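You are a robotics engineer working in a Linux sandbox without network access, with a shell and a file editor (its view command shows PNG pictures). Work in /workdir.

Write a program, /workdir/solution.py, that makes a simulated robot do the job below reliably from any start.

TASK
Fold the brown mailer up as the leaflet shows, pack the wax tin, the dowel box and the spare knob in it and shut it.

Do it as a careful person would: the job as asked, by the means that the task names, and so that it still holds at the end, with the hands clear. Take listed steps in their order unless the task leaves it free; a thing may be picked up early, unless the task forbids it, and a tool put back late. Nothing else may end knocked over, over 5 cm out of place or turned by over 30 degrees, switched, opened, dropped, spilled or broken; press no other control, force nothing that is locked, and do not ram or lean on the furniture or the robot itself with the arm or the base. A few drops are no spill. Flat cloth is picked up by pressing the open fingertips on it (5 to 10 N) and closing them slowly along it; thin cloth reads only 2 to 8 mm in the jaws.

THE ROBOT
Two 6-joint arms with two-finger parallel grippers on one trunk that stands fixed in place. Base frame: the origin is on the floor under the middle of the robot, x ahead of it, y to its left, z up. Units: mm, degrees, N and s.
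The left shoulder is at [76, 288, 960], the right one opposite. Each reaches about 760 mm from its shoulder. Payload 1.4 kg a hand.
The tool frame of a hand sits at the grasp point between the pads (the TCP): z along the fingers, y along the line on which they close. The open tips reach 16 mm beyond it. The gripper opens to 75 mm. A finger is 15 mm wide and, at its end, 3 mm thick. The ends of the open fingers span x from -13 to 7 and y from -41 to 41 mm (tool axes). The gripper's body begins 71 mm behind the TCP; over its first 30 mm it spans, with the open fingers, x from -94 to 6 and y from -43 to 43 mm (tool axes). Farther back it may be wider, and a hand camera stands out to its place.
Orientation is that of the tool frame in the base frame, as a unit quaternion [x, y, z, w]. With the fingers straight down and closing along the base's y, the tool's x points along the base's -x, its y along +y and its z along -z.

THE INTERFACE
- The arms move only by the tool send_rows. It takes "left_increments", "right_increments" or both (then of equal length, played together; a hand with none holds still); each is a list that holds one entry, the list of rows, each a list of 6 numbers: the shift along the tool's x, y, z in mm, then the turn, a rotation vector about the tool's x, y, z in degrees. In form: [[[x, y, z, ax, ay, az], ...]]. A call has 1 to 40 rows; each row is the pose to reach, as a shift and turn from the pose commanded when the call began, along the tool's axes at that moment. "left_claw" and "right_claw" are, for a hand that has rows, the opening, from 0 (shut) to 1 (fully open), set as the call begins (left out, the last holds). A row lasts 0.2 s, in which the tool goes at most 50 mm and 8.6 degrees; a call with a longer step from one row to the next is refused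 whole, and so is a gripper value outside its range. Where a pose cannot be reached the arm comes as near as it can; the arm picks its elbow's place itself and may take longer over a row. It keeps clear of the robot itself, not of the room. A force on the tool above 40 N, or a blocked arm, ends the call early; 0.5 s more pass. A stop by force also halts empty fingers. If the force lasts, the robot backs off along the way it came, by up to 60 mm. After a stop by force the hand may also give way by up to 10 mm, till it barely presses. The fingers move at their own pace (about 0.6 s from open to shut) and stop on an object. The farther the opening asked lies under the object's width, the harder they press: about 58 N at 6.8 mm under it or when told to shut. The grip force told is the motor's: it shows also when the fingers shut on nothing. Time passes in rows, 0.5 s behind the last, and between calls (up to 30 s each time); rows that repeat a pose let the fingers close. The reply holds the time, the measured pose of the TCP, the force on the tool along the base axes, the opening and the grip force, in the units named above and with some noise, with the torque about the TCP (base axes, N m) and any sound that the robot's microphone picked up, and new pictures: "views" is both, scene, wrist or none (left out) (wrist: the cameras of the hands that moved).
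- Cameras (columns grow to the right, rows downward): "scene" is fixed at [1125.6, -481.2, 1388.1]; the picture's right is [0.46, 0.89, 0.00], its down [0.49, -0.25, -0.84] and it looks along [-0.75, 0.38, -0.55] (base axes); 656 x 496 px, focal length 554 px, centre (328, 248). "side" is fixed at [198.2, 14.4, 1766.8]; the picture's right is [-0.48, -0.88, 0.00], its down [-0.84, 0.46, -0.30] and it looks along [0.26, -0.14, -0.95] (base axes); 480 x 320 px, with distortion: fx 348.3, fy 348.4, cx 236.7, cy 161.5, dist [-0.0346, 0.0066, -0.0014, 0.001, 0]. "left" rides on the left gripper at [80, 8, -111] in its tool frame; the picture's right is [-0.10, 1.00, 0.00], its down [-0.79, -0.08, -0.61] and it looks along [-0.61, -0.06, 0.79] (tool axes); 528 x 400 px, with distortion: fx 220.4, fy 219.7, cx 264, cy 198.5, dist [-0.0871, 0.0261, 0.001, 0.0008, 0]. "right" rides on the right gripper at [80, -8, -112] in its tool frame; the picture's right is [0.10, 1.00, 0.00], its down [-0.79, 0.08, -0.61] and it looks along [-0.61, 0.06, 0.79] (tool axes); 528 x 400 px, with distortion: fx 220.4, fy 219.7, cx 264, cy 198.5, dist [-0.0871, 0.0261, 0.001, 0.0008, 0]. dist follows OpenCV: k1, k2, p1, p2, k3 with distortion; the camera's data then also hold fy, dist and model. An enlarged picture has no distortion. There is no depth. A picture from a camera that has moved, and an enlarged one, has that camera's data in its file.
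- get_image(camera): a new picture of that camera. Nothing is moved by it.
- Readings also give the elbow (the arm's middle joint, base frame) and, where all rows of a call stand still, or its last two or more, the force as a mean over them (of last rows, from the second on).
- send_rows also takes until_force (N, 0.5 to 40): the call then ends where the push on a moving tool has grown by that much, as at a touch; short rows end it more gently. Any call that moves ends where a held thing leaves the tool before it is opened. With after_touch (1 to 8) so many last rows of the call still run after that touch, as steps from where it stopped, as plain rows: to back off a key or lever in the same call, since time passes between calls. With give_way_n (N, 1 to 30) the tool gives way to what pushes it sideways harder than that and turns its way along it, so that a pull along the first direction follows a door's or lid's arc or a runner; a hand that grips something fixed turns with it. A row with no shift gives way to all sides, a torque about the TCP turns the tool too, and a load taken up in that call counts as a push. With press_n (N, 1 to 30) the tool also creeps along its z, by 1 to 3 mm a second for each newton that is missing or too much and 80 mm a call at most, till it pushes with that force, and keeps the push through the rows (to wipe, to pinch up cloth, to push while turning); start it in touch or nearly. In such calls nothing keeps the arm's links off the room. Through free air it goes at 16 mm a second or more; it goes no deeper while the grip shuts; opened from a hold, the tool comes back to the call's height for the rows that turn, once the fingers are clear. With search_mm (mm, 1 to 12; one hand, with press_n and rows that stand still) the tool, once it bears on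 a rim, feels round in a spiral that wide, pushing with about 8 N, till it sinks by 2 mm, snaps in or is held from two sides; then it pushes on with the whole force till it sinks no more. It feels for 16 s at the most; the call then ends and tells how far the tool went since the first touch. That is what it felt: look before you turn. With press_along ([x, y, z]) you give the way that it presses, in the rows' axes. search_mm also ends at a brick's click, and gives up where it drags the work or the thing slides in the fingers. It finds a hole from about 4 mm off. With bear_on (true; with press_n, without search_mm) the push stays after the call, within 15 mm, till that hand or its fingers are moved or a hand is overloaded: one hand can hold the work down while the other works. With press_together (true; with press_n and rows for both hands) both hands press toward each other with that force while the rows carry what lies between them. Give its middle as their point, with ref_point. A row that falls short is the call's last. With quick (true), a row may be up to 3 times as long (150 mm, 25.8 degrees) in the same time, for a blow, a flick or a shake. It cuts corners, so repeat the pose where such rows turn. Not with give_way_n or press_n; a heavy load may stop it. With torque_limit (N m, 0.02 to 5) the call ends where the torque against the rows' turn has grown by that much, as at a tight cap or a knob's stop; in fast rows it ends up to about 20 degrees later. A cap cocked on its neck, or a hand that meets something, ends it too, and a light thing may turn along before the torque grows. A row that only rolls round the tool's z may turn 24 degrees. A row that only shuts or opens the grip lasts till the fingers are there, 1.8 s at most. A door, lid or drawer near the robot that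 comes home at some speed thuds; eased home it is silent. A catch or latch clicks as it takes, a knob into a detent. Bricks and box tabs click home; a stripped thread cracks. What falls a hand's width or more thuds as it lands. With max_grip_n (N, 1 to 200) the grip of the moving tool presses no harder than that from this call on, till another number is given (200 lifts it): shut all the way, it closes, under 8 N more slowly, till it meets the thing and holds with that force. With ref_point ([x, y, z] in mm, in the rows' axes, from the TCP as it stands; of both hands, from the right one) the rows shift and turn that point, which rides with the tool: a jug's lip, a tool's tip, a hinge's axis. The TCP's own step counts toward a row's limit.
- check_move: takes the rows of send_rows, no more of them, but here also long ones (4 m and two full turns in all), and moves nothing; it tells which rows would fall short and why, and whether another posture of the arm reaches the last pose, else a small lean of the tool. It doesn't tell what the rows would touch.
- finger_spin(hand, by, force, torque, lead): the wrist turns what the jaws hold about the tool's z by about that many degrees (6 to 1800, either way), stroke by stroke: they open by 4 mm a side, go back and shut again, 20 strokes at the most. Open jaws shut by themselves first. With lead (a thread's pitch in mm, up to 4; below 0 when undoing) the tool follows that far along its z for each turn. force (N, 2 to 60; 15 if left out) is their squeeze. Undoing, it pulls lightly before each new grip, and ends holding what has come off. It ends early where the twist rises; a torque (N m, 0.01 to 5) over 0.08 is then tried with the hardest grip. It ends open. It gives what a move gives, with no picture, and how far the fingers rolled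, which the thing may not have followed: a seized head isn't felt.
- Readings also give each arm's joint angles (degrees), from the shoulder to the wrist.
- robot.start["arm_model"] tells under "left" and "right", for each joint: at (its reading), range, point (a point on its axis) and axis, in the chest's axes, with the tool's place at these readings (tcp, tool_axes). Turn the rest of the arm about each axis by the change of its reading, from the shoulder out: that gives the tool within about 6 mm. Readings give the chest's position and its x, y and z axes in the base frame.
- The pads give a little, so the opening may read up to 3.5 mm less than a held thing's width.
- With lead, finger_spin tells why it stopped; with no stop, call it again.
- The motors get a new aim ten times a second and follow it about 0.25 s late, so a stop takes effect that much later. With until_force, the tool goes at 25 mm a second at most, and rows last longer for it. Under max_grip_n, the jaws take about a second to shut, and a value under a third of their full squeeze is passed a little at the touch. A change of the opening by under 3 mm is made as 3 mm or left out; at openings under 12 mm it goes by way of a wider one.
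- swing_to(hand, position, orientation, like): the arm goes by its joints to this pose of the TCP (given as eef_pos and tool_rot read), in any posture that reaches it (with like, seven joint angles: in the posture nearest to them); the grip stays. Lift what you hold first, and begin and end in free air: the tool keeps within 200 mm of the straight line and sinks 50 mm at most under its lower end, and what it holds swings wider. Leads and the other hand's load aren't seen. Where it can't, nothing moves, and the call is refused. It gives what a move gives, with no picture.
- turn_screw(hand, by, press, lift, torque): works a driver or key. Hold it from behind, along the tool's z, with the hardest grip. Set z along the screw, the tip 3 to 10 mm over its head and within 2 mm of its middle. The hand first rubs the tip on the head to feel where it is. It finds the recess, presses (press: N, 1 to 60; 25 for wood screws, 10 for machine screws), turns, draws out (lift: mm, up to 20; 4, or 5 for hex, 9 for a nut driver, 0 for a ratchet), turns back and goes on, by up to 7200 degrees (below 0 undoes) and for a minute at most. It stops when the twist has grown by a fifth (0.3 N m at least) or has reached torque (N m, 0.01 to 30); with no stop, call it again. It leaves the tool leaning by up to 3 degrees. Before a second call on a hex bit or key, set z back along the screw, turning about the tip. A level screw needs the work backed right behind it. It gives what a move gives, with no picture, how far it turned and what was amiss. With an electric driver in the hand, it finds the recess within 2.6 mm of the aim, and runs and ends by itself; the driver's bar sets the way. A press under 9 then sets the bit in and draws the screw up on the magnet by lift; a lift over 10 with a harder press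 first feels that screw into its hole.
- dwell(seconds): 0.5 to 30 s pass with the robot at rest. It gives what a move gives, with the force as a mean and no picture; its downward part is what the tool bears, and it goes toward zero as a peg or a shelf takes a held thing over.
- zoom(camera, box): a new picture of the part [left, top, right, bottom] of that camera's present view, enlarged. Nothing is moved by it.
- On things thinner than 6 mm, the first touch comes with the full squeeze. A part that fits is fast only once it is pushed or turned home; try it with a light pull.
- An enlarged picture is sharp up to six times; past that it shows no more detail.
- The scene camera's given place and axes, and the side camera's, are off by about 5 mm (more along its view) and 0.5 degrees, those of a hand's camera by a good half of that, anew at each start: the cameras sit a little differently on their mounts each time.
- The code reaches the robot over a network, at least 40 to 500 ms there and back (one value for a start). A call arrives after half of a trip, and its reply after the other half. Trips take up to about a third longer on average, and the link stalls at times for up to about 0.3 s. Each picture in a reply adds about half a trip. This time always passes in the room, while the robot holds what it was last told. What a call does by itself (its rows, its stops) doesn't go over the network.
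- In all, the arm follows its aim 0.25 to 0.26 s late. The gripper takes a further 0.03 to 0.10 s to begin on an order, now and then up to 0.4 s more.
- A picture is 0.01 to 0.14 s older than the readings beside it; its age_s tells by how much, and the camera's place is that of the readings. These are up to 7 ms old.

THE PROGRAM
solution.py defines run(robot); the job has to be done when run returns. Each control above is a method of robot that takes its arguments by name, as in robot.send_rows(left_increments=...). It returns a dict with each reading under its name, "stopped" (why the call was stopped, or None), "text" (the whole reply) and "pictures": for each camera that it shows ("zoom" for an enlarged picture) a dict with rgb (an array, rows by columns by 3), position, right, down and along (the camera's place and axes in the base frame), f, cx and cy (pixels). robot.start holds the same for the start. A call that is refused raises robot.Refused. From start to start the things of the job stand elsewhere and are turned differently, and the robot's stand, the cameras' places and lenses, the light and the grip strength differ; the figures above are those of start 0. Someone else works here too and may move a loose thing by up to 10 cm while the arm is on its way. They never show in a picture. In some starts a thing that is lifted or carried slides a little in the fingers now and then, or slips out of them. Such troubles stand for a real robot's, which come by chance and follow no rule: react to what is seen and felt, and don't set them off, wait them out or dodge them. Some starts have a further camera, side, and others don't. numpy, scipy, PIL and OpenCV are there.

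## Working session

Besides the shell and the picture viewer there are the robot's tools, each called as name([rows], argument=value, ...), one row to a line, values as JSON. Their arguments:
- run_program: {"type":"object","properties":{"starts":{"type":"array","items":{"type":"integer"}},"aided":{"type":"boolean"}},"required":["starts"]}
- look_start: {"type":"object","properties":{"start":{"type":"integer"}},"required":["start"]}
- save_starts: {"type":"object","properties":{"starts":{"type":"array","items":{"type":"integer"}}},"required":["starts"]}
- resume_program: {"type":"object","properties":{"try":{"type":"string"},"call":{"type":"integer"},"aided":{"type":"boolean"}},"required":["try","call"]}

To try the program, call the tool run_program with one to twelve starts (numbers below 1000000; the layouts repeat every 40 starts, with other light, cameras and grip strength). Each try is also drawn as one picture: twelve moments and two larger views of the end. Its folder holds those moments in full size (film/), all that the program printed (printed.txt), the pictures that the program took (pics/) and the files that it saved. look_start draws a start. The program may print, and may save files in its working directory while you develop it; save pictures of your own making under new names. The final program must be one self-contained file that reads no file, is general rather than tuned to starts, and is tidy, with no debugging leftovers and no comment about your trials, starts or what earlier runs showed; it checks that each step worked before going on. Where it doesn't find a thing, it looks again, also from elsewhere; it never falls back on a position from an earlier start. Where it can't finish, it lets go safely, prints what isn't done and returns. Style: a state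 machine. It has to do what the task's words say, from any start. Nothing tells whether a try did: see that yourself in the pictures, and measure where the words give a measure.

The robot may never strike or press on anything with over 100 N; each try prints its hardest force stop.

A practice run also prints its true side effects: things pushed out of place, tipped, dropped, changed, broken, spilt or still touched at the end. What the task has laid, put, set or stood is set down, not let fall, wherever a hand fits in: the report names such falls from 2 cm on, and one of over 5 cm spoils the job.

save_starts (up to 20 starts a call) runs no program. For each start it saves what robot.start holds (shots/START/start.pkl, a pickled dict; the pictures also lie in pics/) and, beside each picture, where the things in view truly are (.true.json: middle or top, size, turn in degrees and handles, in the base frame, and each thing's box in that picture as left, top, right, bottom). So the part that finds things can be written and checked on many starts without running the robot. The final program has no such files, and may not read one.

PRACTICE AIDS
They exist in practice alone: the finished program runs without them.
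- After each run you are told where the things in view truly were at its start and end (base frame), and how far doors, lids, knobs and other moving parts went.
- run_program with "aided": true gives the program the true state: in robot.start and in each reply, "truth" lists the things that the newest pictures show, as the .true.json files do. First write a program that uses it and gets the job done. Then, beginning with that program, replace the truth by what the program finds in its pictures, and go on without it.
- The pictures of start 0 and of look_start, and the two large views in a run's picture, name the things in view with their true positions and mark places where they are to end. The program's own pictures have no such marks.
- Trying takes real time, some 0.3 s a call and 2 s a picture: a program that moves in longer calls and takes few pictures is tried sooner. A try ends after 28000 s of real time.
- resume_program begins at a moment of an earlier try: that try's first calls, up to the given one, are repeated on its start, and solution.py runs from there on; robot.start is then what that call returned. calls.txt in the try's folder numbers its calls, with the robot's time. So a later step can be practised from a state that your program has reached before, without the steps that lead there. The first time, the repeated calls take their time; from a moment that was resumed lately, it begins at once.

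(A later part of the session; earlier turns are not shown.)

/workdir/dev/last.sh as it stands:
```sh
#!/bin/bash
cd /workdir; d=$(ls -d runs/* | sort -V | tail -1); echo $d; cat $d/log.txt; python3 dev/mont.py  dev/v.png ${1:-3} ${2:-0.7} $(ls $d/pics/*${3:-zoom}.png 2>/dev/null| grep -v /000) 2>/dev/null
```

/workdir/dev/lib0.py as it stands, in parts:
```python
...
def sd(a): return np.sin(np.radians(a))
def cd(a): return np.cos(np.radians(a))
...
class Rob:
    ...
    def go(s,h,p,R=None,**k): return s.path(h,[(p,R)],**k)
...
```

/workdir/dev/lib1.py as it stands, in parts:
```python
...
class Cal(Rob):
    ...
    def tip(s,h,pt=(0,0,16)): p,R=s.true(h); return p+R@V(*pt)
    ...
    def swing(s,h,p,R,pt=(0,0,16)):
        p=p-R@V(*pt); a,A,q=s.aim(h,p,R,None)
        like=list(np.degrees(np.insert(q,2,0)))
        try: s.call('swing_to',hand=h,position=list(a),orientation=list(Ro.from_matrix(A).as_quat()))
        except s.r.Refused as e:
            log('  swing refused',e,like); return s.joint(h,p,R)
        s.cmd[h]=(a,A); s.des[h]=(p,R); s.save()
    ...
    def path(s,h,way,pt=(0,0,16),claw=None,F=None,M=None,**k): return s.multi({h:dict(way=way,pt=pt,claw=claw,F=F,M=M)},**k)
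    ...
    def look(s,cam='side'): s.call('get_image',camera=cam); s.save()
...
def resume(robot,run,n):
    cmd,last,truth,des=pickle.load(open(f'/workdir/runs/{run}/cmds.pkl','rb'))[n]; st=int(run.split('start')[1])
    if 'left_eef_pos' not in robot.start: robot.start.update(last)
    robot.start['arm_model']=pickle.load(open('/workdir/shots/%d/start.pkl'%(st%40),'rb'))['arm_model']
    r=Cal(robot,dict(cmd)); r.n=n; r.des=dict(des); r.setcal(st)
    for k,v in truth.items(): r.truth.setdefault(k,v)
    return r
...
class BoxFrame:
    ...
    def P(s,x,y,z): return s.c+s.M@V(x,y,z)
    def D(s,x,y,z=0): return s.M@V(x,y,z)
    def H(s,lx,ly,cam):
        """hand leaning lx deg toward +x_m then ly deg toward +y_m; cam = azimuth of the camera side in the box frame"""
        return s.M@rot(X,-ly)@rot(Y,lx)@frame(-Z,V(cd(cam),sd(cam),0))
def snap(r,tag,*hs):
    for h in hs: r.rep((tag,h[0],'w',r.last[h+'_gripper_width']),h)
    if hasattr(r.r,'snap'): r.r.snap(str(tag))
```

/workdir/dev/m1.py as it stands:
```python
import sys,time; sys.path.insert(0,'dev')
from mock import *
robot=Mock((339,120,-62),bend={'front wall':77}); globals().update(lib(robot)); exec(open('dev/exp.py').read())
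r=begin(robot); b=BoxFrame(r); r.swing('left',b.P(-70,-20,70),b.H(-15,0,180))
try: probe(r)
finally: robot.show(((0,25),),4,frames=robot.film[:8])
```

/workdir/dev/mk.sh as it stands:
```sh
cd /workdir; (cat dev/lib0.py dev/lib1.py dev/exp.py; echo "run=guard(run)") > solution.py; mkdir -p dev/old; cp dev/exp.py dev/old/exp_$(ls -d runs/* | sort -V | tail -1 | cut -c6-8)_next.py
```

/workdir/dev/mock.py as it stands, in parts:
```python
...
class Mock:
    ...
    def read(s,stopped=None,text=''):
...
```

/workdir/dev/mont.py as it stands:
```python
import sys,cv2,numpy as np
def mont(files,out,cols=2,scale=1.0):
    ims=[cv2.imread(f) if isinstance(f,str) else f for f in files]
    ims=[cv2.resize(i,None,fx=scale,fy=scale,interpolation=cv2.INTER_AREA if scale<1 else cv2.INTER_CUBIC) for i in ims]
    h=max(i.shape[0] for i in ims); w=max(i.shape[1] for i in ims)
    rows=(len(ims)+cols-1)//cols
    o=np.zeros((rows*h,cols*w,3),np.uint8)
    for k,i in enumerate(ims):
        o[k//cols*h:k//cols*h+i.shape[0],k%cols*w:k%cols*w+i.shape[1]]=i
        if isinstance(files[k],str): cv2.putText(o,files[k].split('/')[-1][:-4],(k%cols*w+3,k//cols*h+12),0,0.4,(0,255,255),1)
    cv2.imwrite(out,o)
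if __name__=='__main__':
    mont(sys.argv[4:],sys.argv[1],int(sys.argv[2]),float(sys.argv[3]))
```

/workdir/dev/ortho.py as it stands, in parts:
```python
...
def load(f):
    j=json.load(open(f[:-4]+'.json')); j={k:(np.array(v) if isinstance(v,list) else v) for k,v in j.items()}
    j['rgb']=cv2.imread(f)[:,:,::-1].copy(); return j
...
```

```bash
cd /workdir; cat > dev/exp.py <<'E'
def probe(r):
    L,R='left','right'; b=BoxFrame(r)
    r.go(L,r.tip(L)+40*Z); r.go(L,b.P(-70,-20,90),b.H(-15,0,180),claw=0)
    r.swing(R,b.P(75,20,90),b.H(30,0,-30)); r.go(R,b.P(75,20,5),claw=0); r.go(R,b.P(75,20,1.6),F=22*Z); snap(r,'pin',R)
    def A(a,rad=40,off=3.5): return b.P(-45,-56-rad*cd(a)-off*sd(a),.8+rad*sd(a)-off*cd(a))
    def N(a): return -b.D(0,sd(a),cd(a))
    def over(am,f):
        nonlocal b; b=BoxFrame(r)
        r.path(L,[(b.P(-45,-95,75),b.H(-15,-25,180)),(A(65),None)]+[(A(a),b.H(-15,min(0,a-100) if a>75 else -25,180)) for a in range(70,min(am,120),8)]+[(A(min(am,120)),None)],hold=1)
        for a in list(range(130,am,15))+[am]:
            r.go(L,A(a,36),F=f*N(a),hold=1); r.look(); snap(r,('over',a),L)
        r.path(L,[(A(a),None) for a in range(am,80,-10)]+[(b.P(-45,-85,75),None)]); r.look(); snap(r,'rest',L)
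    def back(am):
        nonlocal b; b=BoxFrame(r)
        r.path(L,[(b.P(-45,-20,75),b.H(-15,10,180))]+[(A(a,40,-3),None) for a in range(115,am,-8)]+[(A(am,40,-2),None)],hold=1); r.look(); snap(r,('back',am),L)
        r.path(L,[(A(a,40,-4),None) for a in range(am,120,10)]+[(b.P(-45,-20,75),None)]); r.look(); snap(r,'rest',L)
    back(45); back(5); over(120,3); over(160,6); over(180,9); back(45)
def run(robot):
    probe(resume(robot,'028_start9',78))
E
python3 dev/m1.py; sh dev/mk.sh
```

```text
6 pin r w -0.3 e [-6.2 20.8 22.9] F [ 0.6 -0.2 26.2] 338,120,740,-62 fw=77
8 ('back', 45) l w -0.0 e [ 3.  -1.2  0.7] F [1.1 0.9 3.5] 338,120,740,-61 fw=46
10 rest l w 0.0 e [-0.   0.  -0.4] F [-0.3 -1.  -1.2] 338,120,740,-61 fw=77
12 ('back', 5) l w -0.0 e [ 1.7 -2.3  1.5] F [0.5 0.8 6.9] 338,119,740,-61 fw=7
14 rest l w 0.0 e [-0.   0.  -0.4] F [-0.3 -1.  -1.2] 338,119,740,-61 fw=77
17 ('over', 120) l w -0.1 e [-6.4 -2.1  0.1] F [-1.4 -0.4  4.1] 338,120,740,-62 fw=122
19 rest l w 0.0 e [ 0.1 -0.1 -0.3] F [ 1.5  0.5 -1.4] 339,120,740,-62 fw=77
22 ('over', 130) l w -0.1 e [-12.2  -3.2  -0.9] F [-3.8 -2.2  3.7] 339,121,740,-62 fw=133 rfe=-1 lfe=-1
24 ('over', 145) l w -0.1 e [-5.9 -3.3  0.7] F [-3.4 -1.2  7. ] 340,121,740,-62 fw=146 rfe=-7 lfe=-7
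26 ('over', 160) l w -0.1 e [ 0.2 -3.4  2.3] F [-2.6 -0.6 11.1] 340,121,740,-63 fw=158 rfe=-18 lfe=-18
28 rest l w 0.0 e [ 0.1 -0.1 -0.3] F [ 1.5  0.5 -1.4] 341,122,740,-63 fw=86
31 ('over', 130) l w -0.2 e [-16.5  -2.9  -2.2] F [-5.  -2.4  2.6] 341,122,740,-63 fw=138 rfe=-3 lfe=-3
33 ('over', 145) l w -0.1 e [-8.  -3.1  0.1] F [-3.9 -1.4  6.3] 342,123,740,-64 fw=150 rfe=-10 lfe=-10
35 ('over', 160) l w 0.0 e [ 0.8 -3.2  2.3] F [-2.1 -0.5 10.8] 342,123,740,-64 fw=160 rfe=-21 lfe=-21 low=1
37 ('over', 175) l w -0.0 e [10.6 -2.8  3.8] F [-0.5  0.  13.2] 342,123,740,-64 fw=171 rfe=-30 lfe=-30
39 ('over', 180) l w -0.0 e [13.9 -2.6  4.2] F [ 0.3  0.3 14. ] 343,123,740,-64 fw=176 rfe=-30 lfe=-30
41 rest l w 0.0 e [ 0.1 -0.1 -0.3] F [ 1.5  0.5 -1.4] 343,123,740,-64 fw=96
43 ('back', 45) l w -0.0 e [ 6.1 -1.4  0.9] F [1.7 1.4 4.7] 342,122,740,-64 fw=51
45 rest l w -0.0 e [-0.   0.  -0.4] F [-0.4 -1.  -1.2] 342,122,740,-64 fw=96
```

resume_program(try="028_start9", call=78, aided=true)

```text
start 9: the program ran to its end; ended at 172 s after 5 calls; force stops 0; side effects: care box is still touched; picture: runs/029_start9/film.png
truly, at the start (base frame, mm): brown mailer middle [321.0, 111.0, 741.0], turned -61.0 degrees; wax tin middle [451.0, 451.0, 750.0], turned 166.0 degrees; brown mailer inside top [325.0, 113.0, 742.0], turned -61.0 degrees; dowel box middle [268.0, -310.0, 750.0], turned -151.0 degrees; spare knob middle [451.0, -114.0, 751.0], turned 59.0 degrees; brown mailer left back ear middle [336.0, 254.0, 741.0], turned to 0.0 degrees (shut 90.0, open 0.0); brown mailer back wall middle [394.0, 151.0, 741.0], turned to -0.0 degrees (shut 90.0, open 0.0); brown mailer left outer wall middle [263.0, 219.0, 741.0], turned to -0.0 degrees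 (shut 90.0, open 0.0); brown mailer left wall top middle [249.0, 245.0, 741.0], turned to 0.0 degrees (shut 90.0, open 0.0); brown mailer left lid wing middle [416.0, 285.0, 741.0], turned to 0.0 degrees (shut 90.0, open 0.0); brown mailer right front ear middle [306.0, -31.0, 741.0], turned to -0.0 degrees (shut 90.0, open 0.0); brown mailer left inner wall middle [235.0, 270.0, 741.0], turned to 0.0 degrees (shut 90.0, open 0.0); brown mailer lid middle [466.0, 190.0, 741.0], turned to -0.0 degrees (shut 90.0, open 0.0); brown mailer right inner wall middle [408.0, -48.0, 741.0], turned to 0.0 degrees (shut 90.0, open 0.0); brown mailer left front ear middle [193.0, 176.0, 741.0], turned to -0.0 degrees (shut 90.0, open 0.0); brown mailer right wall top middle [394.0, -23.0, 741.0], turned to 0.0 degrees (shut 90.0, open 0.0)
truly, at the end (base frame, mm): brown mailer middle [339.0, 120.0, 741.0], turned -62.0 degrees; wax tin middle [451.0, 451.0, 750.0], turned 166.0 degrees; brown mailer inside top [342.0, 122.0, 742.0], turned -62.0 degrees; dowel box middle [268.0, -310.0, 750.0], turned -151.0 degrees; spare knob middle [451.0, -114.0, 751.0], turned 59.0 degrees; brown mailer right outer wall middle [397.0, 11.0, 741.0], turned to 0.2 degrees (shut 90.0, open 0.0); brown mailer right back ear middle [466.0, 54.0, 741.0], turned to 0.5 degrees (shut 90.0, open 0.0); brown mailer right wall top middle [411.0, -14.0, 741.0], turned to 0.0 degrees (shut 90.0, open 0.0); brown mailer right front ear middle [340.0, -13.0, 766.0], turned to -1.2 degrees (shut 90.0, open 0.0); brown mailer left front ear middle [228.0, 195.0, 766.0], turned to -1.2 degrees (shut 90.0, open 0.0); brown mailer right inner wall middle [424.0, -40.0, 741.0], turned to -0.0 degrees (shut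 90.0, open 0.0); brown mailer back wall middle [412.0, 159.0, 741.0], turned to -0.0 degrees (shut 90.0, open 0.0); brown mailer front wall middle [284.0, 91.0, 767.0], turned to 77.0 degrees (shut 90.0, open 0.0); brown mailer left outer wall middle [281.0, 228.0, 741.0], turned to 0.0 degrees (shut 90.0, open 0.0); brown mailer left wall top middle [267.0, 254.0, 741.0], turned to 0.1 degrees (shut 90.0, open 0.0); brown mailer right lid wing middle [537.0, 104.0, 741.0], turned to 0.4 degrees (shut 90.0, open 0.0)
truly, parts that move: brown mailer left back ear turns from 90 (shut) to 0 (open) degrees: 0 at the start, 0 to 0.4 on the way, 0.4 at the end; brown mailer back wall turns from 90 (shut) to 0 (open) degrees: -0 at the start, -0.1 to 0.7 on the way, -0 at the end; brown mailer left outer wall turns from 90 (shut) to 0 (open) degrees: -0 at the start, -0.2 to 0.4 on the way, 0 at the end; brown mailer left wall top turns from 90 (shut) to 0 (open) degrees: 0 at the start, 0 to 0.1 on the way, 0.1 at the end; brown mailer left lid wing turns from 90 (shut) to 0 (open) degrees: 0 at the start, 0 to 0.3 on the way, 0.3 at the end; brown mailer right front ear turns from 90 (shut) to 0 (open) degrees: -0 at the start, -2.3 to -0 on the way, -1.2 at the end; brown mailer left inner wall turns from 90 (shut) to 0 (open) degrees: 0 at the start, 0 to 0 on the way, -0 at the end; brown mailer lid turns from 90 (shut) to 0 (open) degrees: -0 at the start, -0 to 0.1 on the way, 0.1 at the end
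```

```bash
cd /workdir; cat runs/029_start9/log.txt; cat runs/029_start9/calls.txt | tail -8; cat runs/029_start9/printed.txt | tail
```

```text
83 pin r w 0.0 e [-5.5 19.6 21.3] F [-0.1  1.1 21.4] 339,120,741,-62 fw=77 rfe=-1 lfe=-1
         ~^^^^^^^
  File "solution.py", line 227, in run
 TypeError('Robot.__getattr__.<locals>.call() takes 0 positional arguments but 1 was given')
76 134.2 s get_image
77 164.9 s dwell
78 165.0 s get_image
79 166.1 s send_rows
80 167.7 s send_rows
81 169.4 s swing_to
82 170.6 s send_rows
83 171.5 s send_rows
```

View /workdir/runs/029_start9/film.png

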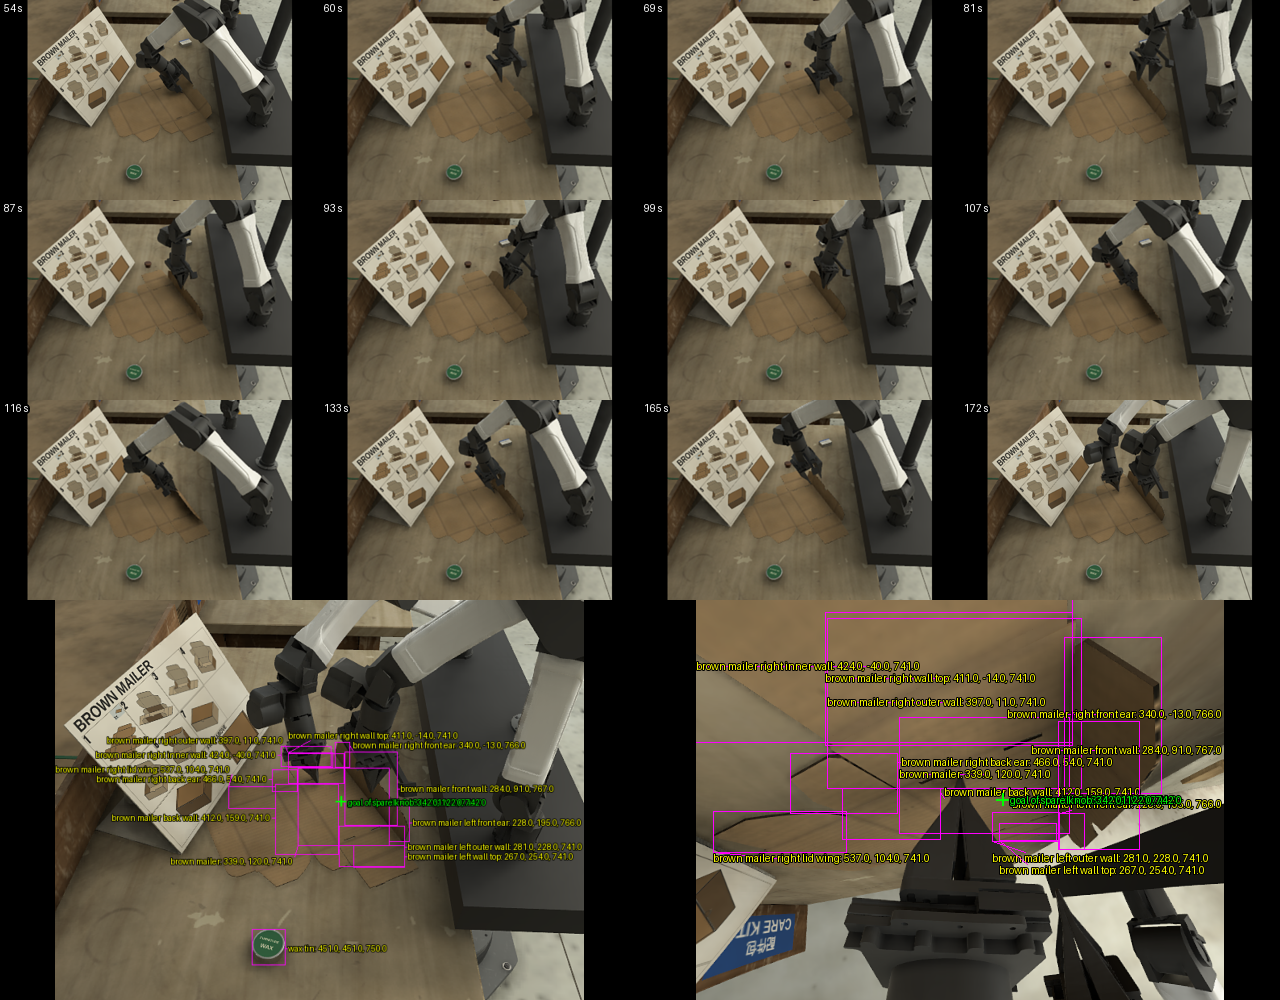

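```bash
cd /workdir; sed -i "s/if hasattr(r.r,'snap')/if type(r.r).__name__=='Mock'/" dev/lib1.py; sh dev/mk.sh
```

```text
(no output)
```

resume_program(try="028_start9", call=78, aided=true)

```text
start 9: the program ran to its end; ended at 224 s after 44 calls; force stops 0; side effects: care box is still touched; picture: runs/030_start9/film.png
truly, at the start (base frame, mm): brown mailer middle [321.0, 111.0, 741.0], turned -61.0 degrees; wax tin middle [451.0, 451.0, 750.0], turned 166.0 degrees; brown mailer inside top [325.0, 113.0, 742.0], turned -61.0 degrees; dowel box middle [268.0, -310.0, 750.0], turned -151.0 degrees; spare knob middle [451.0, -114.0, 751.0], turned 59.0 degrees; brown mailer left back ear middle [336.0, 254.0, 741.0], turned to 0.0 degrees (shut 90.0, open 0.0); brown mailer back wall middle [394.0, 151.0, 741.0], turned to -0.0 degrees (shut 90.0, open 0.0); brown mailer left outer wall middle [263.0, 219.0, 741.0], turned to -0.0 degrees (shut 90.0, open 0.0); brown mailer left wall top middle [249.0, 245.0, 741.0], turned to 0.0 degrees (shut 90.0, open 0.0); brown mailer left lid wing middle [416.0, 285.0, 741.0], turned to 0.0 degrees (shut 90.0, open 0.0); brown mailer right front ear middle [306.0, -31.0, 741.0], turned to -0.0 degrees (shut 90.0, open 0.0); brown mailer left inner wall middle [235.0, 270.0, 741.0], turned to 0.0 degrees (shut 90.0, open 0.0); brown mailer lid middle [466.0, 190.0, 741.0], turned to -0.0 degrees (shut 90.0, open 0.0); brown mailer right inner wall middle [408.0, -48.0, 741.0], turned to 0.0 degrees (shut 90.0, open 0.0); brown mailer left front ear middle [193.0, 176.0, 741.0], turned to -0.0 degrees (shut 90.0, open 0.0); brown mailer right wall top middle [394.0, -23.0, 741.0],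 turned to 0.0 degrees (shut 90.0, open 0.0)
truly, at the end (base frame, mm): brown mailer middle [339.0, 120.0, 741.0], turned -62.0 degrees; wax tin middle [451.0, 451.0, 750.0], turned 166.0 degrees; brown mailer inside top [342.0, 122.0, 742.0], turned -62.0 degrees; dowel box middle [268.0, -310.0, 750.0], turned -151.0 degrees; spare knob middle [451.0, -114.0, 751.0], turned 59.0 degrees; brown mailer right outer wall middle [397.0, 11.0, 741.0], turned to 0.2 degrees (shut 90.0, open 0.0); brown mailer right back ear middle [466.0, 54.0, 741.0], turned to 0.5 degrees (shut 90.0, open 0.0); brown mailer right wall top middle [411.0, -15.0, 741.0], turned to 0.0 degrees (shut 90.0, open 0.0); brown mailer right inner wall middle [424.0, -40.0, 741.0], turned to -0.0 degrees (shut 90.0, open 0.0); brown mailer right front ear middle [325.0, -21.0, 753.0], turned to -0.2 degrees (shut 90.0, open 0.0); brown mailer back wall middle [412.0, 159.0, 741.0], turned to -0.0 degrees (shut 90.0, open 0.0); brown mailer front wall middle [269.0, 82.0, 754.0], turned to 29.6 degrees (shut 90.0, open 0.0); brown mailer left outer wall middle [281.0, 228.0, 741.0], turned to 0.0 degrees (shut 90.0, open 0.0); brown mailer left front ear middle [214.0, 187.0, 753.0], turned to -0.2 degrees (shut 90.0, open 0.0); brown mailer left wall top middle [267.0, 254.0, 741.0], turned to 0.1 degrees (shut 90.0, open 0.0); brown mailer left back ear middle [355.0, 262.0, 741.0], turned to 0.4 degrees (shut 90.0, open 0.0)
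truly, parts that move: brown mailer left back ear turns from 90 (shut) to 0 (open) degrees: 0 at the start, 0 to 0.4 on the way, 0.4 at the end; brown mailer back wall turns from 90 (shut) to 0 (open) degrees: -0 at the start, -0 to -0 on the way, -0 at the end; brown mailer left outer wall turns from 90 (shut) to 0 (open) degrees: -0 at the start, -0 to -0 on the way, 0 at the end; brown mailer left wall top turns from 90 (shut) to 0 (open) degrees: 0 at the start, 0 to 0.1 on the way, 0.1 at the end; brown mailer left lid wing turns from 90 (shut) to 0 (open) degrees: 0 at the start, 0 to 0.3 on the way, 0.3 at the end; brown mailer right front ear turns from 90 (shut) to 0 (open) degrees: -0 at the start, -1.2 to -0 on the way, -0.2 at the end; brown mailer left inner wall turns from 90 (shut) to 0 (open) degrees: 0 at the start, 0 to 0 on the way, -0 at the end; brown mailer lid turns from 90 (shut) to 0 (open) degrees: -0 at the start, -0 to 0.1 on the way, 0.1 at the end
```

```bash
cd /workdir; sh dev/last.sh
```

```text
runs/030_start9
83 pin r w 0.0 e [-5.2 19.7 21.4] F [-0.8  1.6 21.9] 339,120,741,-62 fw=77 rfe=-1 lfe=-1
85 ('back', 45) l w 0.0 e [ 1.3 -0.   0.9] F [ 1.3 -0.3  0.3] 339,120,741,-62 fw=46 rfe=-1 lfe=-1
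87 rest l w 0.0 e [-0.1 -0.3 -0.7] F [ 0.6  0.  -0.8] 339,120,741,-62 fw=60 rfe=-1 lfe=-1
89 ('back', 5) l w 0.0 e [1.8 0.8 0.3] F [ 0.9 -0.2  1.2] 339,120,741,-62 fw=4
91 rest l w 0.0 e [-0.5 -0.3 -0.6] F [ 0.3 -0.4 -1.2] 339,120,741,-62 fw=30
94 ('over', 120) l w 0.0 e [ 0.2 -0.7  0.7] F [ 0.9  0.1 -0.7] 339,120,741,-62 fw=30
96 rest l w 0.0 e [ 0.1 -1.5  0.5] F [ 1.2  0.  -0.3] 339,120,741,-62 fw=30
99 ('over', 130) l w 0.0 e [-1.1  0.   0.4] F [-0.8  0.4 -0.5] 339,120,741,-62 fw=30
101 ('over', 145) l w 0.0 e [-1.1  0.7  1.1] F [-0.6  0.4  1.7] 339,120,741,-62 fw=30
103 ('over', 160) l w 0.0 e [-0.7 -0.8  1.2] F [-0.6 -0.4  0.5] 339,120,741,-62 fw=30
105 rest l w 0.0 e [0.4 0.  1.1] F [-0.2 -0.4 -0.8] 339,120,741,-62 fw=30
108 ('over', 130) l w 0.0 e [-1.1 -0.7  1.2] F [-0.6  0.1  0.5] 339,120,741,-62 fw=30
110 ('over', 145) l w 0.0 e [-0.8  0.2  0.6] F [-1.5  1.1  0.3] 339,120,741,-62 fw=30
112 ('over', 160) l w 0.0 e [-0.5 -0.  -0.1] F [-0.5  0.   0.8] 339,120,741,-62 fw=30
114 ('over', 175) l w 0.0 e [-0.5 -0.6  1. ] F [-0.4  0.   0.4] 339,120,741,-62 fw=30
116 ('over', 180) l w 0.0 e [ 0.3 -0.9  1.9] F [0.2 0.1 3.8] 339,120,741,-62 fw=30
118 rest l w 0.0 e [-0.8  1.  -0.2] F [ 1.1 -0.7 -1.1] 339,120,741,-62 fw=30
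120 ('back', 45) l w 0.0 e [-0.8  0.1  1. ] F [0.  1.1 0.2] 339,120,741,-62 fw=30
122 rest l w 0.0 e [-0.2  0.6 -0.2] F [-0.2 -0.3 -0.9] 339,120,741,-62 fw=30
```

```bash
cd /workdir
cat > dev/exp.py <<'E'
def probe(r):
    L,R='left','right'; b=BoxFrame(r)
    def A(a,rad=40,off=3.5): return b.P(-45,-56-rad*cd(a)-off*sd(a),.8+rad*sd(a)-off*cd(a))
    def N(a): return -b.D(0,sd(a),cd(a))
    def over(am,f):
        nonlocal b; b=BoxFrame(r); a0=int(r.truth['front wall']['now'])-10
        r.path(L,[(b.P(-45,-118,75),b.H(-15,-25,180)),(A(a0,62),None),(A(a0),None)]+[(A(a),b.H(-15,min(0,a-100) if a>75 else -25,180)) for a in range(a0+5,min(am,120),8)]+[(A(min(am,120)),None)],hold=1)
        for a in list(range(130,am,15))+[am]:
            r.go(L,A(a,36),F=f*N(a),hold=1); r.look(); snap(r,('over',a),L)
        r.path(L,[(A(a),None) for a in range(am,60,-10)]+[(b.P(-45,-105,75),None)]); r.look(); snap(r,'rest',L)
    def back(am):
        nonlocal b; b=BoxFrame(r)
        r.path(L,[(b.P(-45,-105,85),None),(b.P(-45,-10,85),None),(b.P(-45,-10,45),b.H(-15,10,180))]+[(A(a,40,-3),None) for a in range(135,am,-8)]+[(A(am,40,-2),None)],hold=1); r.look(); snap(r,('back',am),L)
        r.path(L,[(A(a,40,-4),None) for a in range(am,140,10)]+[(b.P(-45,-10,85),None)]); r.look(); snap(r,'rest',L)
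    over(120,1); back(55); over(120,1); over(160,3); over(180,7); back(70); over(120,1)
def run(robot):
    probe(resume(robot,'030_start9',122))
E
sh dev/mk.sh
```

```text
(no output)
```

resume_program(try="030_start9", call=122, aided=true)

```text
start 9: the program ran to its end; ended at 226 s after 1 calls; force stops 0; side effects: care box is still touched; picture: runs/031_start9/film.png
truly, at the start (base frame, mm): brown mailer middle [321.0, 111.0, 741.0], turned -61.0 degrees; wax tin middle [451.0, 451.0, 750.0], turned 166.0 degrees; brown mailer inside top [325.0, 113.0, 742.0], turned -61.0 degrees; dowel box middle [268.0, -310.0, 750.0], turned -151.0 degrees; spare knob middle [451.0, -114.0, 751.0], turned 59.0 degrees; brown mailer left back ear middle [336.0, 254.0, 741.0], turned to 0.0 degrees (shut 90.0, open 0.0); brown mailer back wall middle [394.0, 151.0, 741.0], turned to -0.0 degrees (shut 90.0, open 0.0); brown mailer left outer wall middle [263.0, 219.0, 741.0], turned to -0.0 degrees (shut 90.0, open 0.0); brown mailer left wall top middle [249.0, 245.0, 741.0], turned to 0.0 degrees (shut 90.0, open 0.0); brown mailer left lid wing middle [416.0, 285.0, 741.0], turned to 0.0 degrees (shut 90.0, open 0.0); brown mailer right front ear middle [306.0, -31.0, 741.0], turned to -0.0 degrees (shut 90.0, open 0.0); brown mailer left inner wall middle [235.0, 270.0, 741.0], turned to 0.0 degrees (shut 90.0, open 0.0); brown mailer lid middle [466.0, 190.0, 741.0], turned to -0.0 degrees (shut 90.0, open 0.0); brown mailer right inner wall middle [408.0, -48.0, 741.0], turned to 0.0 degrees (shut 90.0, open 0.0); brown mailer left front ear middle [193.0, 176.0, 741.0], turned to -0.0 degrees (shut 90.0, open 0.0); brown mailer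 right wall top middle [394.0, -23.0, 741.0], turned to 0.0 degrees (shut 90.0, open 0.0)
truly, at the end (base frame, mm): brown mailer middle [339.0, 120.0, 741.0], turned -62.0 degrees; wax tin middle [451.0, 451.0, 750.0], turned 166.0 degrees; brown mailer inside top [342.0, 122.0, 742.0], turned -62.0 degrees; dowel box middle [268.0, -310.0, 750.0], turned -151.0 degrees; spare knob middle [451.0, -114.0, 751.0], turned 59.0 degrees; brown mailer right outer wall middle [397.0, 11.0, 741.0], turned to 0.2 degrees (shut 90.0, open 0.0); brown mailer right back ear middle [466.0, 54.0, 741.0], turned to 0.5 degrees (shut 90.0, open 0.0); brown mailer right wall top middle [411.0, -15.0, 741.0], turned to -0.0 degrees (shut 90.0, open 0.0); brown mailer front wall middle [269.0, 82.0, 754.0], turned to 29.6 degrees (shut 90.0, open 0.0); brown mailer right inner wall middle [424.0, -40.0, 741.0], turned to -0.0 degrees (shut 90.0, open 0.0); brown mailer right front ear middle [325.0, -21.0, 753.0], turned to -0.2 degrees (shut 90.0, open 0.0); brown mailer back wall middle [412.0, 159.0, 741.0], turned to -0.0 degrees (shut 90.0, open 0.0); brown mailer left front ear middle [214.0, 187.0, 753.0], turned to -0.2 degrees (shut 90.0, open 0.0); brown mailer right lid wing middle [537.0, 103.0, 741.0], turned to 0.4 degrees (shut 90.0, open 0.0); brown mailer lid middle [484.0, 197.0, 741.0], turned to 0.1 degrees (shut 90.0, open 0.0); brown mailer left outer wall middle [281.0, 228.0, 741.0], turned to 0.0 degrees (shut 90.0, open 0.0)
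truly, parts that move: brown mailer left back ear turns from 90 (shut) to 0 (open) degrees: 0 at the start, 0 to 0.4 on the way, 0.4 at the end; brown mailer back wall turns from 90 (shut) to 0 (open) degrees: -0 at the start, -0 to -0 on the way, -0 at the end; brown mailer left outer wall turns from 90 (shut) to 0 (open) degrees: -0 at the start, -0 to -0 on the way, 0 at the end; brown mailer left wall top turns from 90 (shut) to 0 (open) degrees: 0 at the start, 0 to 0.1 on the way, 0.1 at the end; brown mailer left lid wing turns from 90 (shut) to 0 (open) degrees: 0 at the start, 0 to 0.3 on the way, 0.3 at the end; brown mailer right front ear turns from 90 (shut) to 0 (open) degrees: -0 at the start, -1.2 to -0 on the way, -0.2 at the end; brown mailer left inner wall turns from 90 (shut) to 0 (open) degrees: 0 at the start, 0 to 0 on the way, -0 at the end; brown mailer lid turns from 90 (shut) to 0 (open) degrees: -0 at the start, -0 to 0.1 on the way, 0.1 at the end
```

```bash
cd /workdir; sh dev/last.sh
```

```text
runs/031_start9
  text ["left hand out of reach, approached as far as the arm can: row 7 (row 7: the arm would meet the robot's body; short by 27.0 mm and 0.0 degrees)"]
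         ~^^^^^^^
  File "solution.py", line 225, in run
 SystemError('short')
```

```bash
cd /workdir; python3 - <<'E'
s=open('dev/exp.py').read()
s=s.replace("(b.P(-45,-118,75),b.H(-15,-25,180)),(A(a0,62),None),(A(a0),None)","(b.P(-45,-95,75),b.H(-15,-22,180)),(A(a0,44),None)").replace("now'])-10","now'])-3").replace("-25,180","-22,180").replace("b.P(-45,-105,","b.P(-45,-95,")
s=s.replace("over(120,1); back(55); over(120,1); over(160,3)","over(120,1); over(160,3)").replace("122))","87))")
open('dev/exp.py','w').write(s)
E
sh dev/mk.sh
```

```text
(no output)
```

resume_program(try="030_start9", call=87, aided=true)

```text
start 9: the program ran to its end; ended at 225 s after 36 calls; force stops 0; side effects: care box is still touched; picture: runs/032_start9/film.png
truly, at the start (base frame, mm): brown mailer middle [321.0, 111.0, 741.0], turned -61.0 degrees; wax tin middle [451.0, 451.0, 750.0], turned 166.0 degrees; brown mailer inside top [325.0, 113.0, 742.0], turned -61.0 degrees; dowel box middle [268.0, -310.0, 750.0], turned -151.0 degrees; spare knob middle [451.0, -114.0, 751.0], turned 59.0 degrees; brown mailer left back ear middle [336.0, 254.0, 741.0], turned to 0.0 degrees (shut 90.0, open 0.0); brown mailer back wall middle [394.0, 151.0, 741.0], turned to -0.0 degrees (shut 90.0, open 0.0); brown mailer left outer wall middle [263.0, 219.0, 741.0], turned to -0.0 degrees (shut 90.0, open 0.0); brown mailer left wall top middle [249.0, 245.0, 741.0], turned to 0.0 degrees (shut 90.0, open 0.0); brown mailer left lid wing middle [416.0, 285.0, 741.0], turned to 0.0 degrees (shut 90.0, open 0.0); brown mailer right front ear middle [306.0, -31.0, 741.0], turned to -0.0 degrees (shut 90.0, open 0.0); brown mailer left inner wall middle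 [235.0, 270.0, 741.0], turned to 0.0 degrees (shut 90.0, open 0.0); brown mailer lid middle [466.0, 190.0, 741.0], turned to -0.0 degrees (shut 90.0, open 0.0); brown mailer right inner wall middle [408.0, -48.0, 741.0], turned to 0.0 degrees (shut 90.0, open 0.0); brown mailer left front ear middle [193.0, 176.0, 741.0], turned to -0.0 degrees (shut 90.0, open 0.0); brown mailer right wall top middle [394.0, -23.0, 741.0], turned to 0.0 degrees (shut 90.0, open 0.0)
truly, at the end (base frame, mm): brown mailer middle [339.0, 120.0, 741.0], turned -62.0 degrees; wax tin middle [451.0, 451.0, 750.0], turned 166.0 degrees; brown mailer inside top [342.0, 122.0, 742.0], turned -62.0 degrees; dowel box middle [268.0, -310.0, 750.0], turned -151.0 degrees; spare knob middle [451.0, -114.0, 751.0], turned 59.0 degrees; brown mailer right outer wall middle [397.0, 11.0, 741.0], turned to 0.2 degrees (shut 90.0, open 0.0); brown mailer right back ear middle [466.0, 54.0, 741.0], turned to 0.5 degrees (shut 90.0, open 0.0); brown mailer right wall top middle [411.0, -15.0, 741.0], turned to 0.0 degrees (shut 90.0, open 0.0); brown mailer left front ear middle [225.0, 186.0, 768.0], turned to -40.9 degrees (shut 90.0, open 0.0); brown mailer front wall middle [292.0, 94.0, 768.0], turned to 95.1 degrees (shut 90.0, open 0.0); brown mailer right front ear middle [330.0, -12.0, 768.0], turned to -41.4 degrees (shut 90.0, open 0.0); brown mailer right inner wall middle [424.0, -40.0, 741.0], turned to -0.0 degrees (shut 90.0, open 0.0); brown mailer back wall middle [412.0, 159.0, 741.0], turned to -0.0 degrees (shut 90.0, open 0.0); brown mailer left outer wall middle [281.0, 228.0, 741.0], turned to 0.0 degrees (shut 90.0, open 0.0); brown mailer right lid wing middle [537.0,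 103.0, 741.0], turned to 0.4 degrees (shut 90.0, open 0.0); brown mailer left wall top middle [267.0, 254.0, 741.0], turned to 0.1 degrees (shut 90.0, open 0.0)
truly, parts that move: brown mailer left back ear turns from 90 (shut) to 0 (open) degrees: 0 at the start, 0 to 0.4 on the way, 0.4 at the end; brown mailer back wall turns from 90 (shut) to 0 (open) degrees: -0 at the start, -0 to -0 on the way, -0 at the end; brown mailer left outer wall turns from 90 (shut) to 0 (open) degrees: -0 at the start, -0 to -0 on the way, 0 at the end; brown mailer left wall top turns from 90 (shut) to 0 (open) degrees: 0 at the start, 0 to 0.1 on the way, 0.1 at the end; brown mailer left lid wing turns from 90 (shut) to 0 (open) degrees: 0 at the start, 0 to 0.3 on the way, 0.3 at the end; brown mailer right front ear turns from 90 (shut) to 0 (open) degrees: -0 at the start, -81.8 to -0 on the way, -41.4 at the end; brown mailer left inner wall turns from 90 (shut) to 0 (open) degrees: 0 at the start, 0 to 0 on the way, -0 at the end; brown mailer lid turns from 90 (shut) to 0 (open) degrees: -0 at the start, -0 to 0.1 on the way, 0.1 at the end
```

```bash
cd /workdir; sh dev/last.sh
```

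```text
runs/032_start9
90 ('over', 120) l w 0.0 e [-3.7 -1.   0.9] F [-0.3 -0.6  1.2] 339,120,741,-62 rfe=-1 fw=118 lfe=-1
92 rest l w 0.0 e [-0.1  0.4  0.2] F [ 0.3 -1.1 -0.2] 339,120,741,-62 rfe=-1 fw=77 lfe=-1
95 ('over', 130) l w 0.0 e [-6.4 -1.6  0.9] F [-0.9 -0.9  1.8] 339,120,741,-62 rfe=-1 fw=130 lfe=-1
97 ('over', 145) l w 0.0 e [-5.5 -2.2  2. ] F [-2.3 -0.9  4.7] 339,120,741,-62 rfe=-6 fw=141 lfe=-6
99 ('over', 160) l w 0.0 e [-4.  -2.   4.6] F [-1.1 -0.1 15.4] 339,120,741,-62 rfe=-28 fw=151 lfe=-28
101 rest l w 0.0 e [-0.2  0.5 -0.4] F [ 0.1 -1.1 -1.2] 339,120,741,-62 rfe=-13 fw=84 lfe=-13
104 ('over', 130) l w 0.0 e [-6.1 -0.6 -1.3] F [-0.9 -0.6  1.6] 339,120,741,-62 rfe=-14 fw=142 lfe=-14
106 ('over', 145) l w 0.0 e [-4.4 -1.3  1.1] F [-1.9 -0.7  5.8] 339,120,741,-62 rfe=-28 fw=149 lfe=-28
108 ('over', 160) l w 0.0 e [ 0.6 -2.2  3.5] F [-1.1 -0.8 10.4] 339,120,741,-62 rfe=-60 fw=159 lfe=-60
110 ('over', 175) l w 0.0 e [ 5.2 -1.2  6. ] F [-2.   1.3 27.5] 339,120,741,-62 rfe=-77 fw=165 lfe=-77
112 ('over', 180) l w 0.0 e [ 6.1 -0.   6.5] F [-4.   1.4 33.5] 339,120,741,-62 rfe=-82 fw=166 lfe=-82
114 rest l w 0.0 e [-0.5 -0.5 -0.2] F [0.2 0.3 0. ] 339,120,741,-62 rfe=-41 fw=95 lfe=-41
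116 ('back', 70) l w 0.0 e [8.2 2.4 0.2] F [2.9 1.  1.5] 339,120,741,-62 rfe=-41 fw=84 lfe=-41
118 rest l w 0.0 e [-0.7 -0.   0.9] F [-0.5  0.1 -0.5] 339,120,741,-62 rfe=-41 fw=84 lfe=-41
121 ('over', 120) l w 0.0 e [-2.4 -1.1  1.3] F [-0.8  0.   0.9] 339,120,741,-62 rfe=-41 fw=119 lfe=-41
123 rest l w 0.0 e [-1.3  0.6  0.3] F [-0.4  1.1 -1.3] 339,120,741,-62 rfe=-41 fw=95 lfe=-41
```

```bash
cd /workdir
cat dev/ortho.py; cat dev/survey.py; cat dev/mont.py; python3 - <<'E'
import pickle,numpy as np
s=pickle.load(open('/workdir/shots/9/start.pkl','rb'))
print(s['arm_model']['left'])
E
```

```text
import json,numpy as np,cv2
def load(f):
    j=json.load(open(f[:-4]+'.json')); j={k:(np.array(v) if isinstance(v,list) else v) for k,v in j.items()}
    j['rgb']=cv2.imread(f)[:,:,::-1].copy(); return j
def proj(p,P):
    d=P-p['position']; z=d@p['along']; x=d@p['right']/z; y=d@p['down']/z
    if 'dist' in p:
        k1,k2,p1,p2,k3=p['dist']; r=x*x+y*y; g=1+k1*r+k2*r*r
        x,y=x*g+2*p1*x*y+p2*(r+2*x*x),y*g+p1*(r+2*y*y)+2*p2*x*y
    return np.stack([p['f']*x+p['cx'],p.get('fy',p['f'])*y+p['cy']],-1)
def ortho(p,x0,x1,y0,y1,res,z=740):
    X,Y=np.meshgrid(np.arange(x1,x0,-res),np.arange(y1,y0,-res),indexing='ij')
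    uv=proj(p,np.stack([X,Y,0*X+z],-1)).astype(np.float32)
    return cv2.remap(p['rgb'],uv[...,0],uv[...,1],cv2.INTER_LINEAR)
if __name__=='__main__':
    from mont import mont
    ims=[]
    for s in range(40):
        o=ortho(load(f'shots/{s}/pics/000_side.png'),0,900,-650,650,4)[:,:,::-1].copy()
        o=cv2.convertScaleAbs(o,alpha=110/np.median(o))
        for x in (200,400,600,800): cv2.line(o,(0,(900-x)//4),(8,(900-x)//4),(0,255,255))
        cv2.putText(o,str(s),(5,15),0,.5,(0,255,255))
        ims.append(o)
    mont(ims[:20],'dev/v.png',5); mont(ims[20:],'dev/v2.png',5)
import json,glob,pickle,numpy as np,cv2
for s in range(40):
    th={}
    for f in glob.glob(f'shots/{s}/pics/*.true.json'):
        for t in json.load(open(f))['things']: th[t['name']]=t
    st=pickle.load(open(f'shots/{s}/start.pkl','rb'))
    m=th.get('brown mailer')
    print(s,m['centre'],m['size'],m['yaw'],'lid',th.get('brown mailer lid',{}).get('centre'),[ (n,th[n]['centre'],th[n]['size']) for n in th if not n.startswith('brown')], list(st['pictures'].keys())[3:], st['pictures']['scene']['position'],st['chest position'])
for k in range(0,40,8):
    ims=[cv2.imread(f'shots/{s}/pics/000_scene.png') for s in range(k,k+8)]
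    ims=[cv2.resize(i,(492,372),interpolation=cv2.INTER_AREA) for i in ims]
    cv2.imwrite(f'dev/m{k}.png',np.vstack([np.hstack(ims[:4]),np.hstack(ims[4:])]))
import sys,cv2,numpy as np
def mont(files,out,cols=2,scale=1.0):
    ims=[cv2.imread(f) if isinstance(f,str) else f for f in files]
    ims=[cv2.resize(i,None,fx=scale,fy=scale,interpolation=cv2.INTER_AREA if scale<1 else cv2.INTER_CUBIC) for i in ims]
    h=max(i.shape[0] for i in ims); w=max(i.shape[1] for i in ims)
    rows=(len(ims)+cols-1)//cols
    o=np.zeros((rows*h,cols*w,3),np.uint8)
    for k,i in enumerate(ims):
        o[k//cols*h:k//cols*h+i.shape[0],k%cols*w:k%cols*w+i.shape[1]]=i
        if isinstance(files[k],str): cv2.putText(o,files[k].split('/')[-1][:-4],(k%cols*w+3,k//cols*h+12),0,0.4,(0,255,255),1)
    cv2.imwrite(out,o)
if __name__=='__main__':
    mont(sys.argv[4:],sys.argv[1],int(sys.argv[2]),float(sys.argv[3]))
{'at': [16.72, 14.34, 0.0, 94.67, 70.78, 89.54, 16.55], 'range': [[-148.0, 173.0], [-88.0, 118.0], [0.0, 0.0], [2.0, 175.0], [-88.0, 88.0], [2.0, 178.0], [-118.0, 118.0]], 'point': [[60.0, 300.0, -40.9], [79.1, 294.2, 0.0], [79.1, 294.2, 0.0], [141.8, 275.4, 255.8], [382.3, 203.1, 232.7], [420.4, 191.7, 158.8], [382.6, 202.8, 123.4]], 'axis': [[0.0, 0.0, -1.0], [0.2877, 0.9577, 0.0], [0.0, 0.0, 0.0], [0.2877, 0.9577, 0.0], [0.2877, 0.9577, 0.0], [0.9577, -0.2877, 0.0036], [-0.0012, 0.0087, 1.0]], 'slides': [False, False, False, False, False, False, False], 'tcp': [338.8, 201.8, -7.7], 'tool_axes': [[-1.0, 0.003, -0.0012], [0.003, 1.0, -0.0087], [0.0012, -0.0087, -1.0]]}
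```

View /workdir/dev/m8.png

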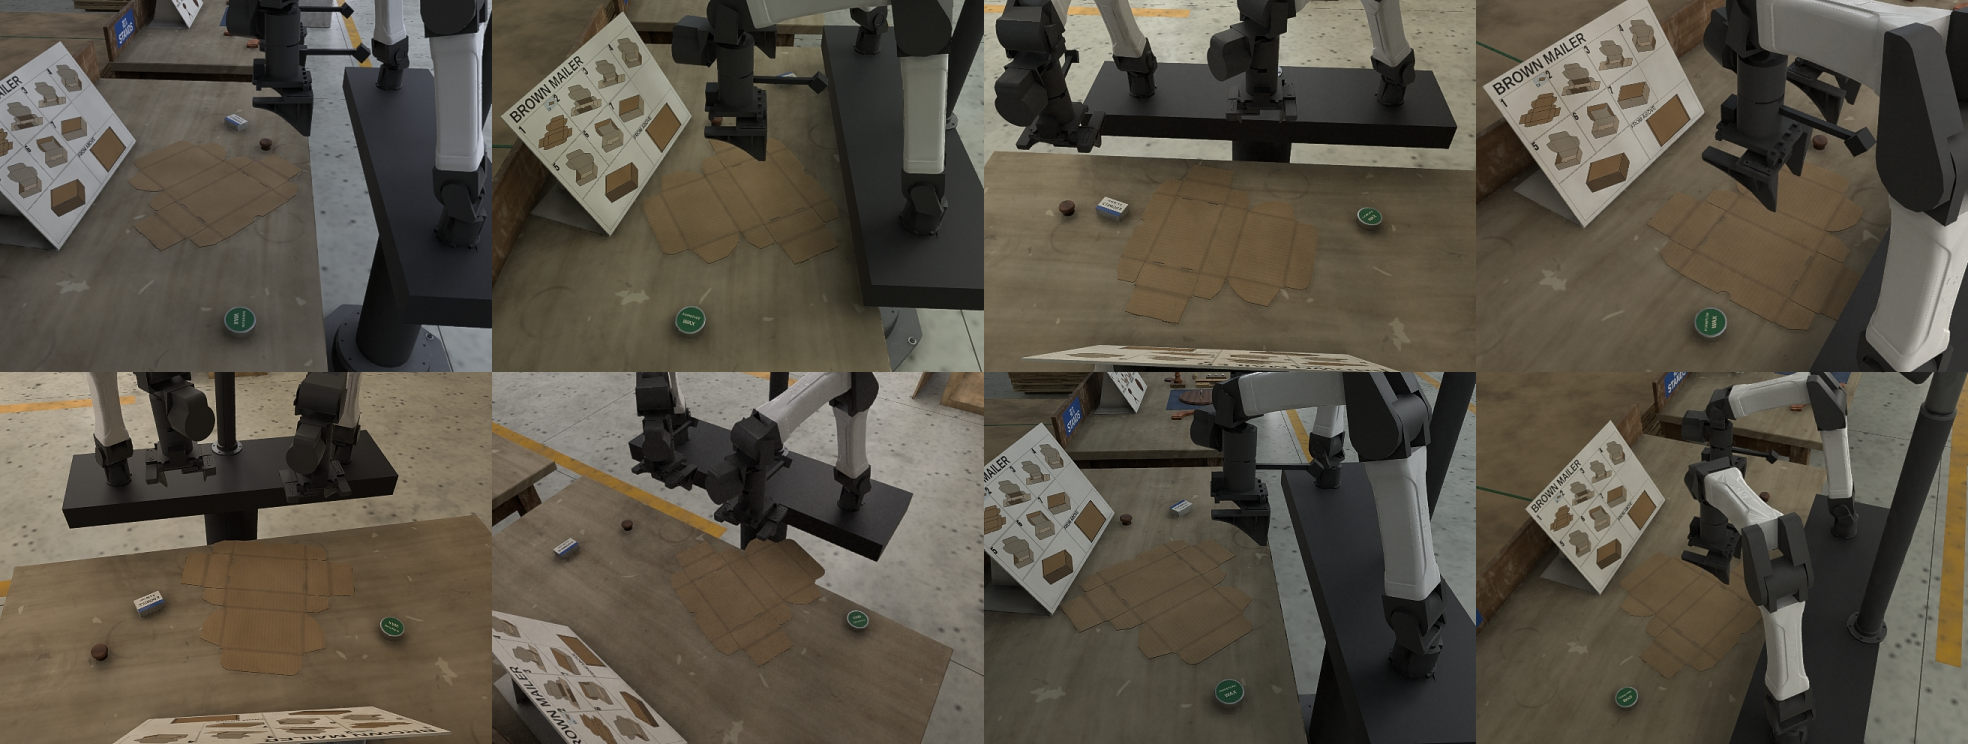

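```bash
cd /workdir; python3 dev/ortho.py
```

```text
(no output)
```

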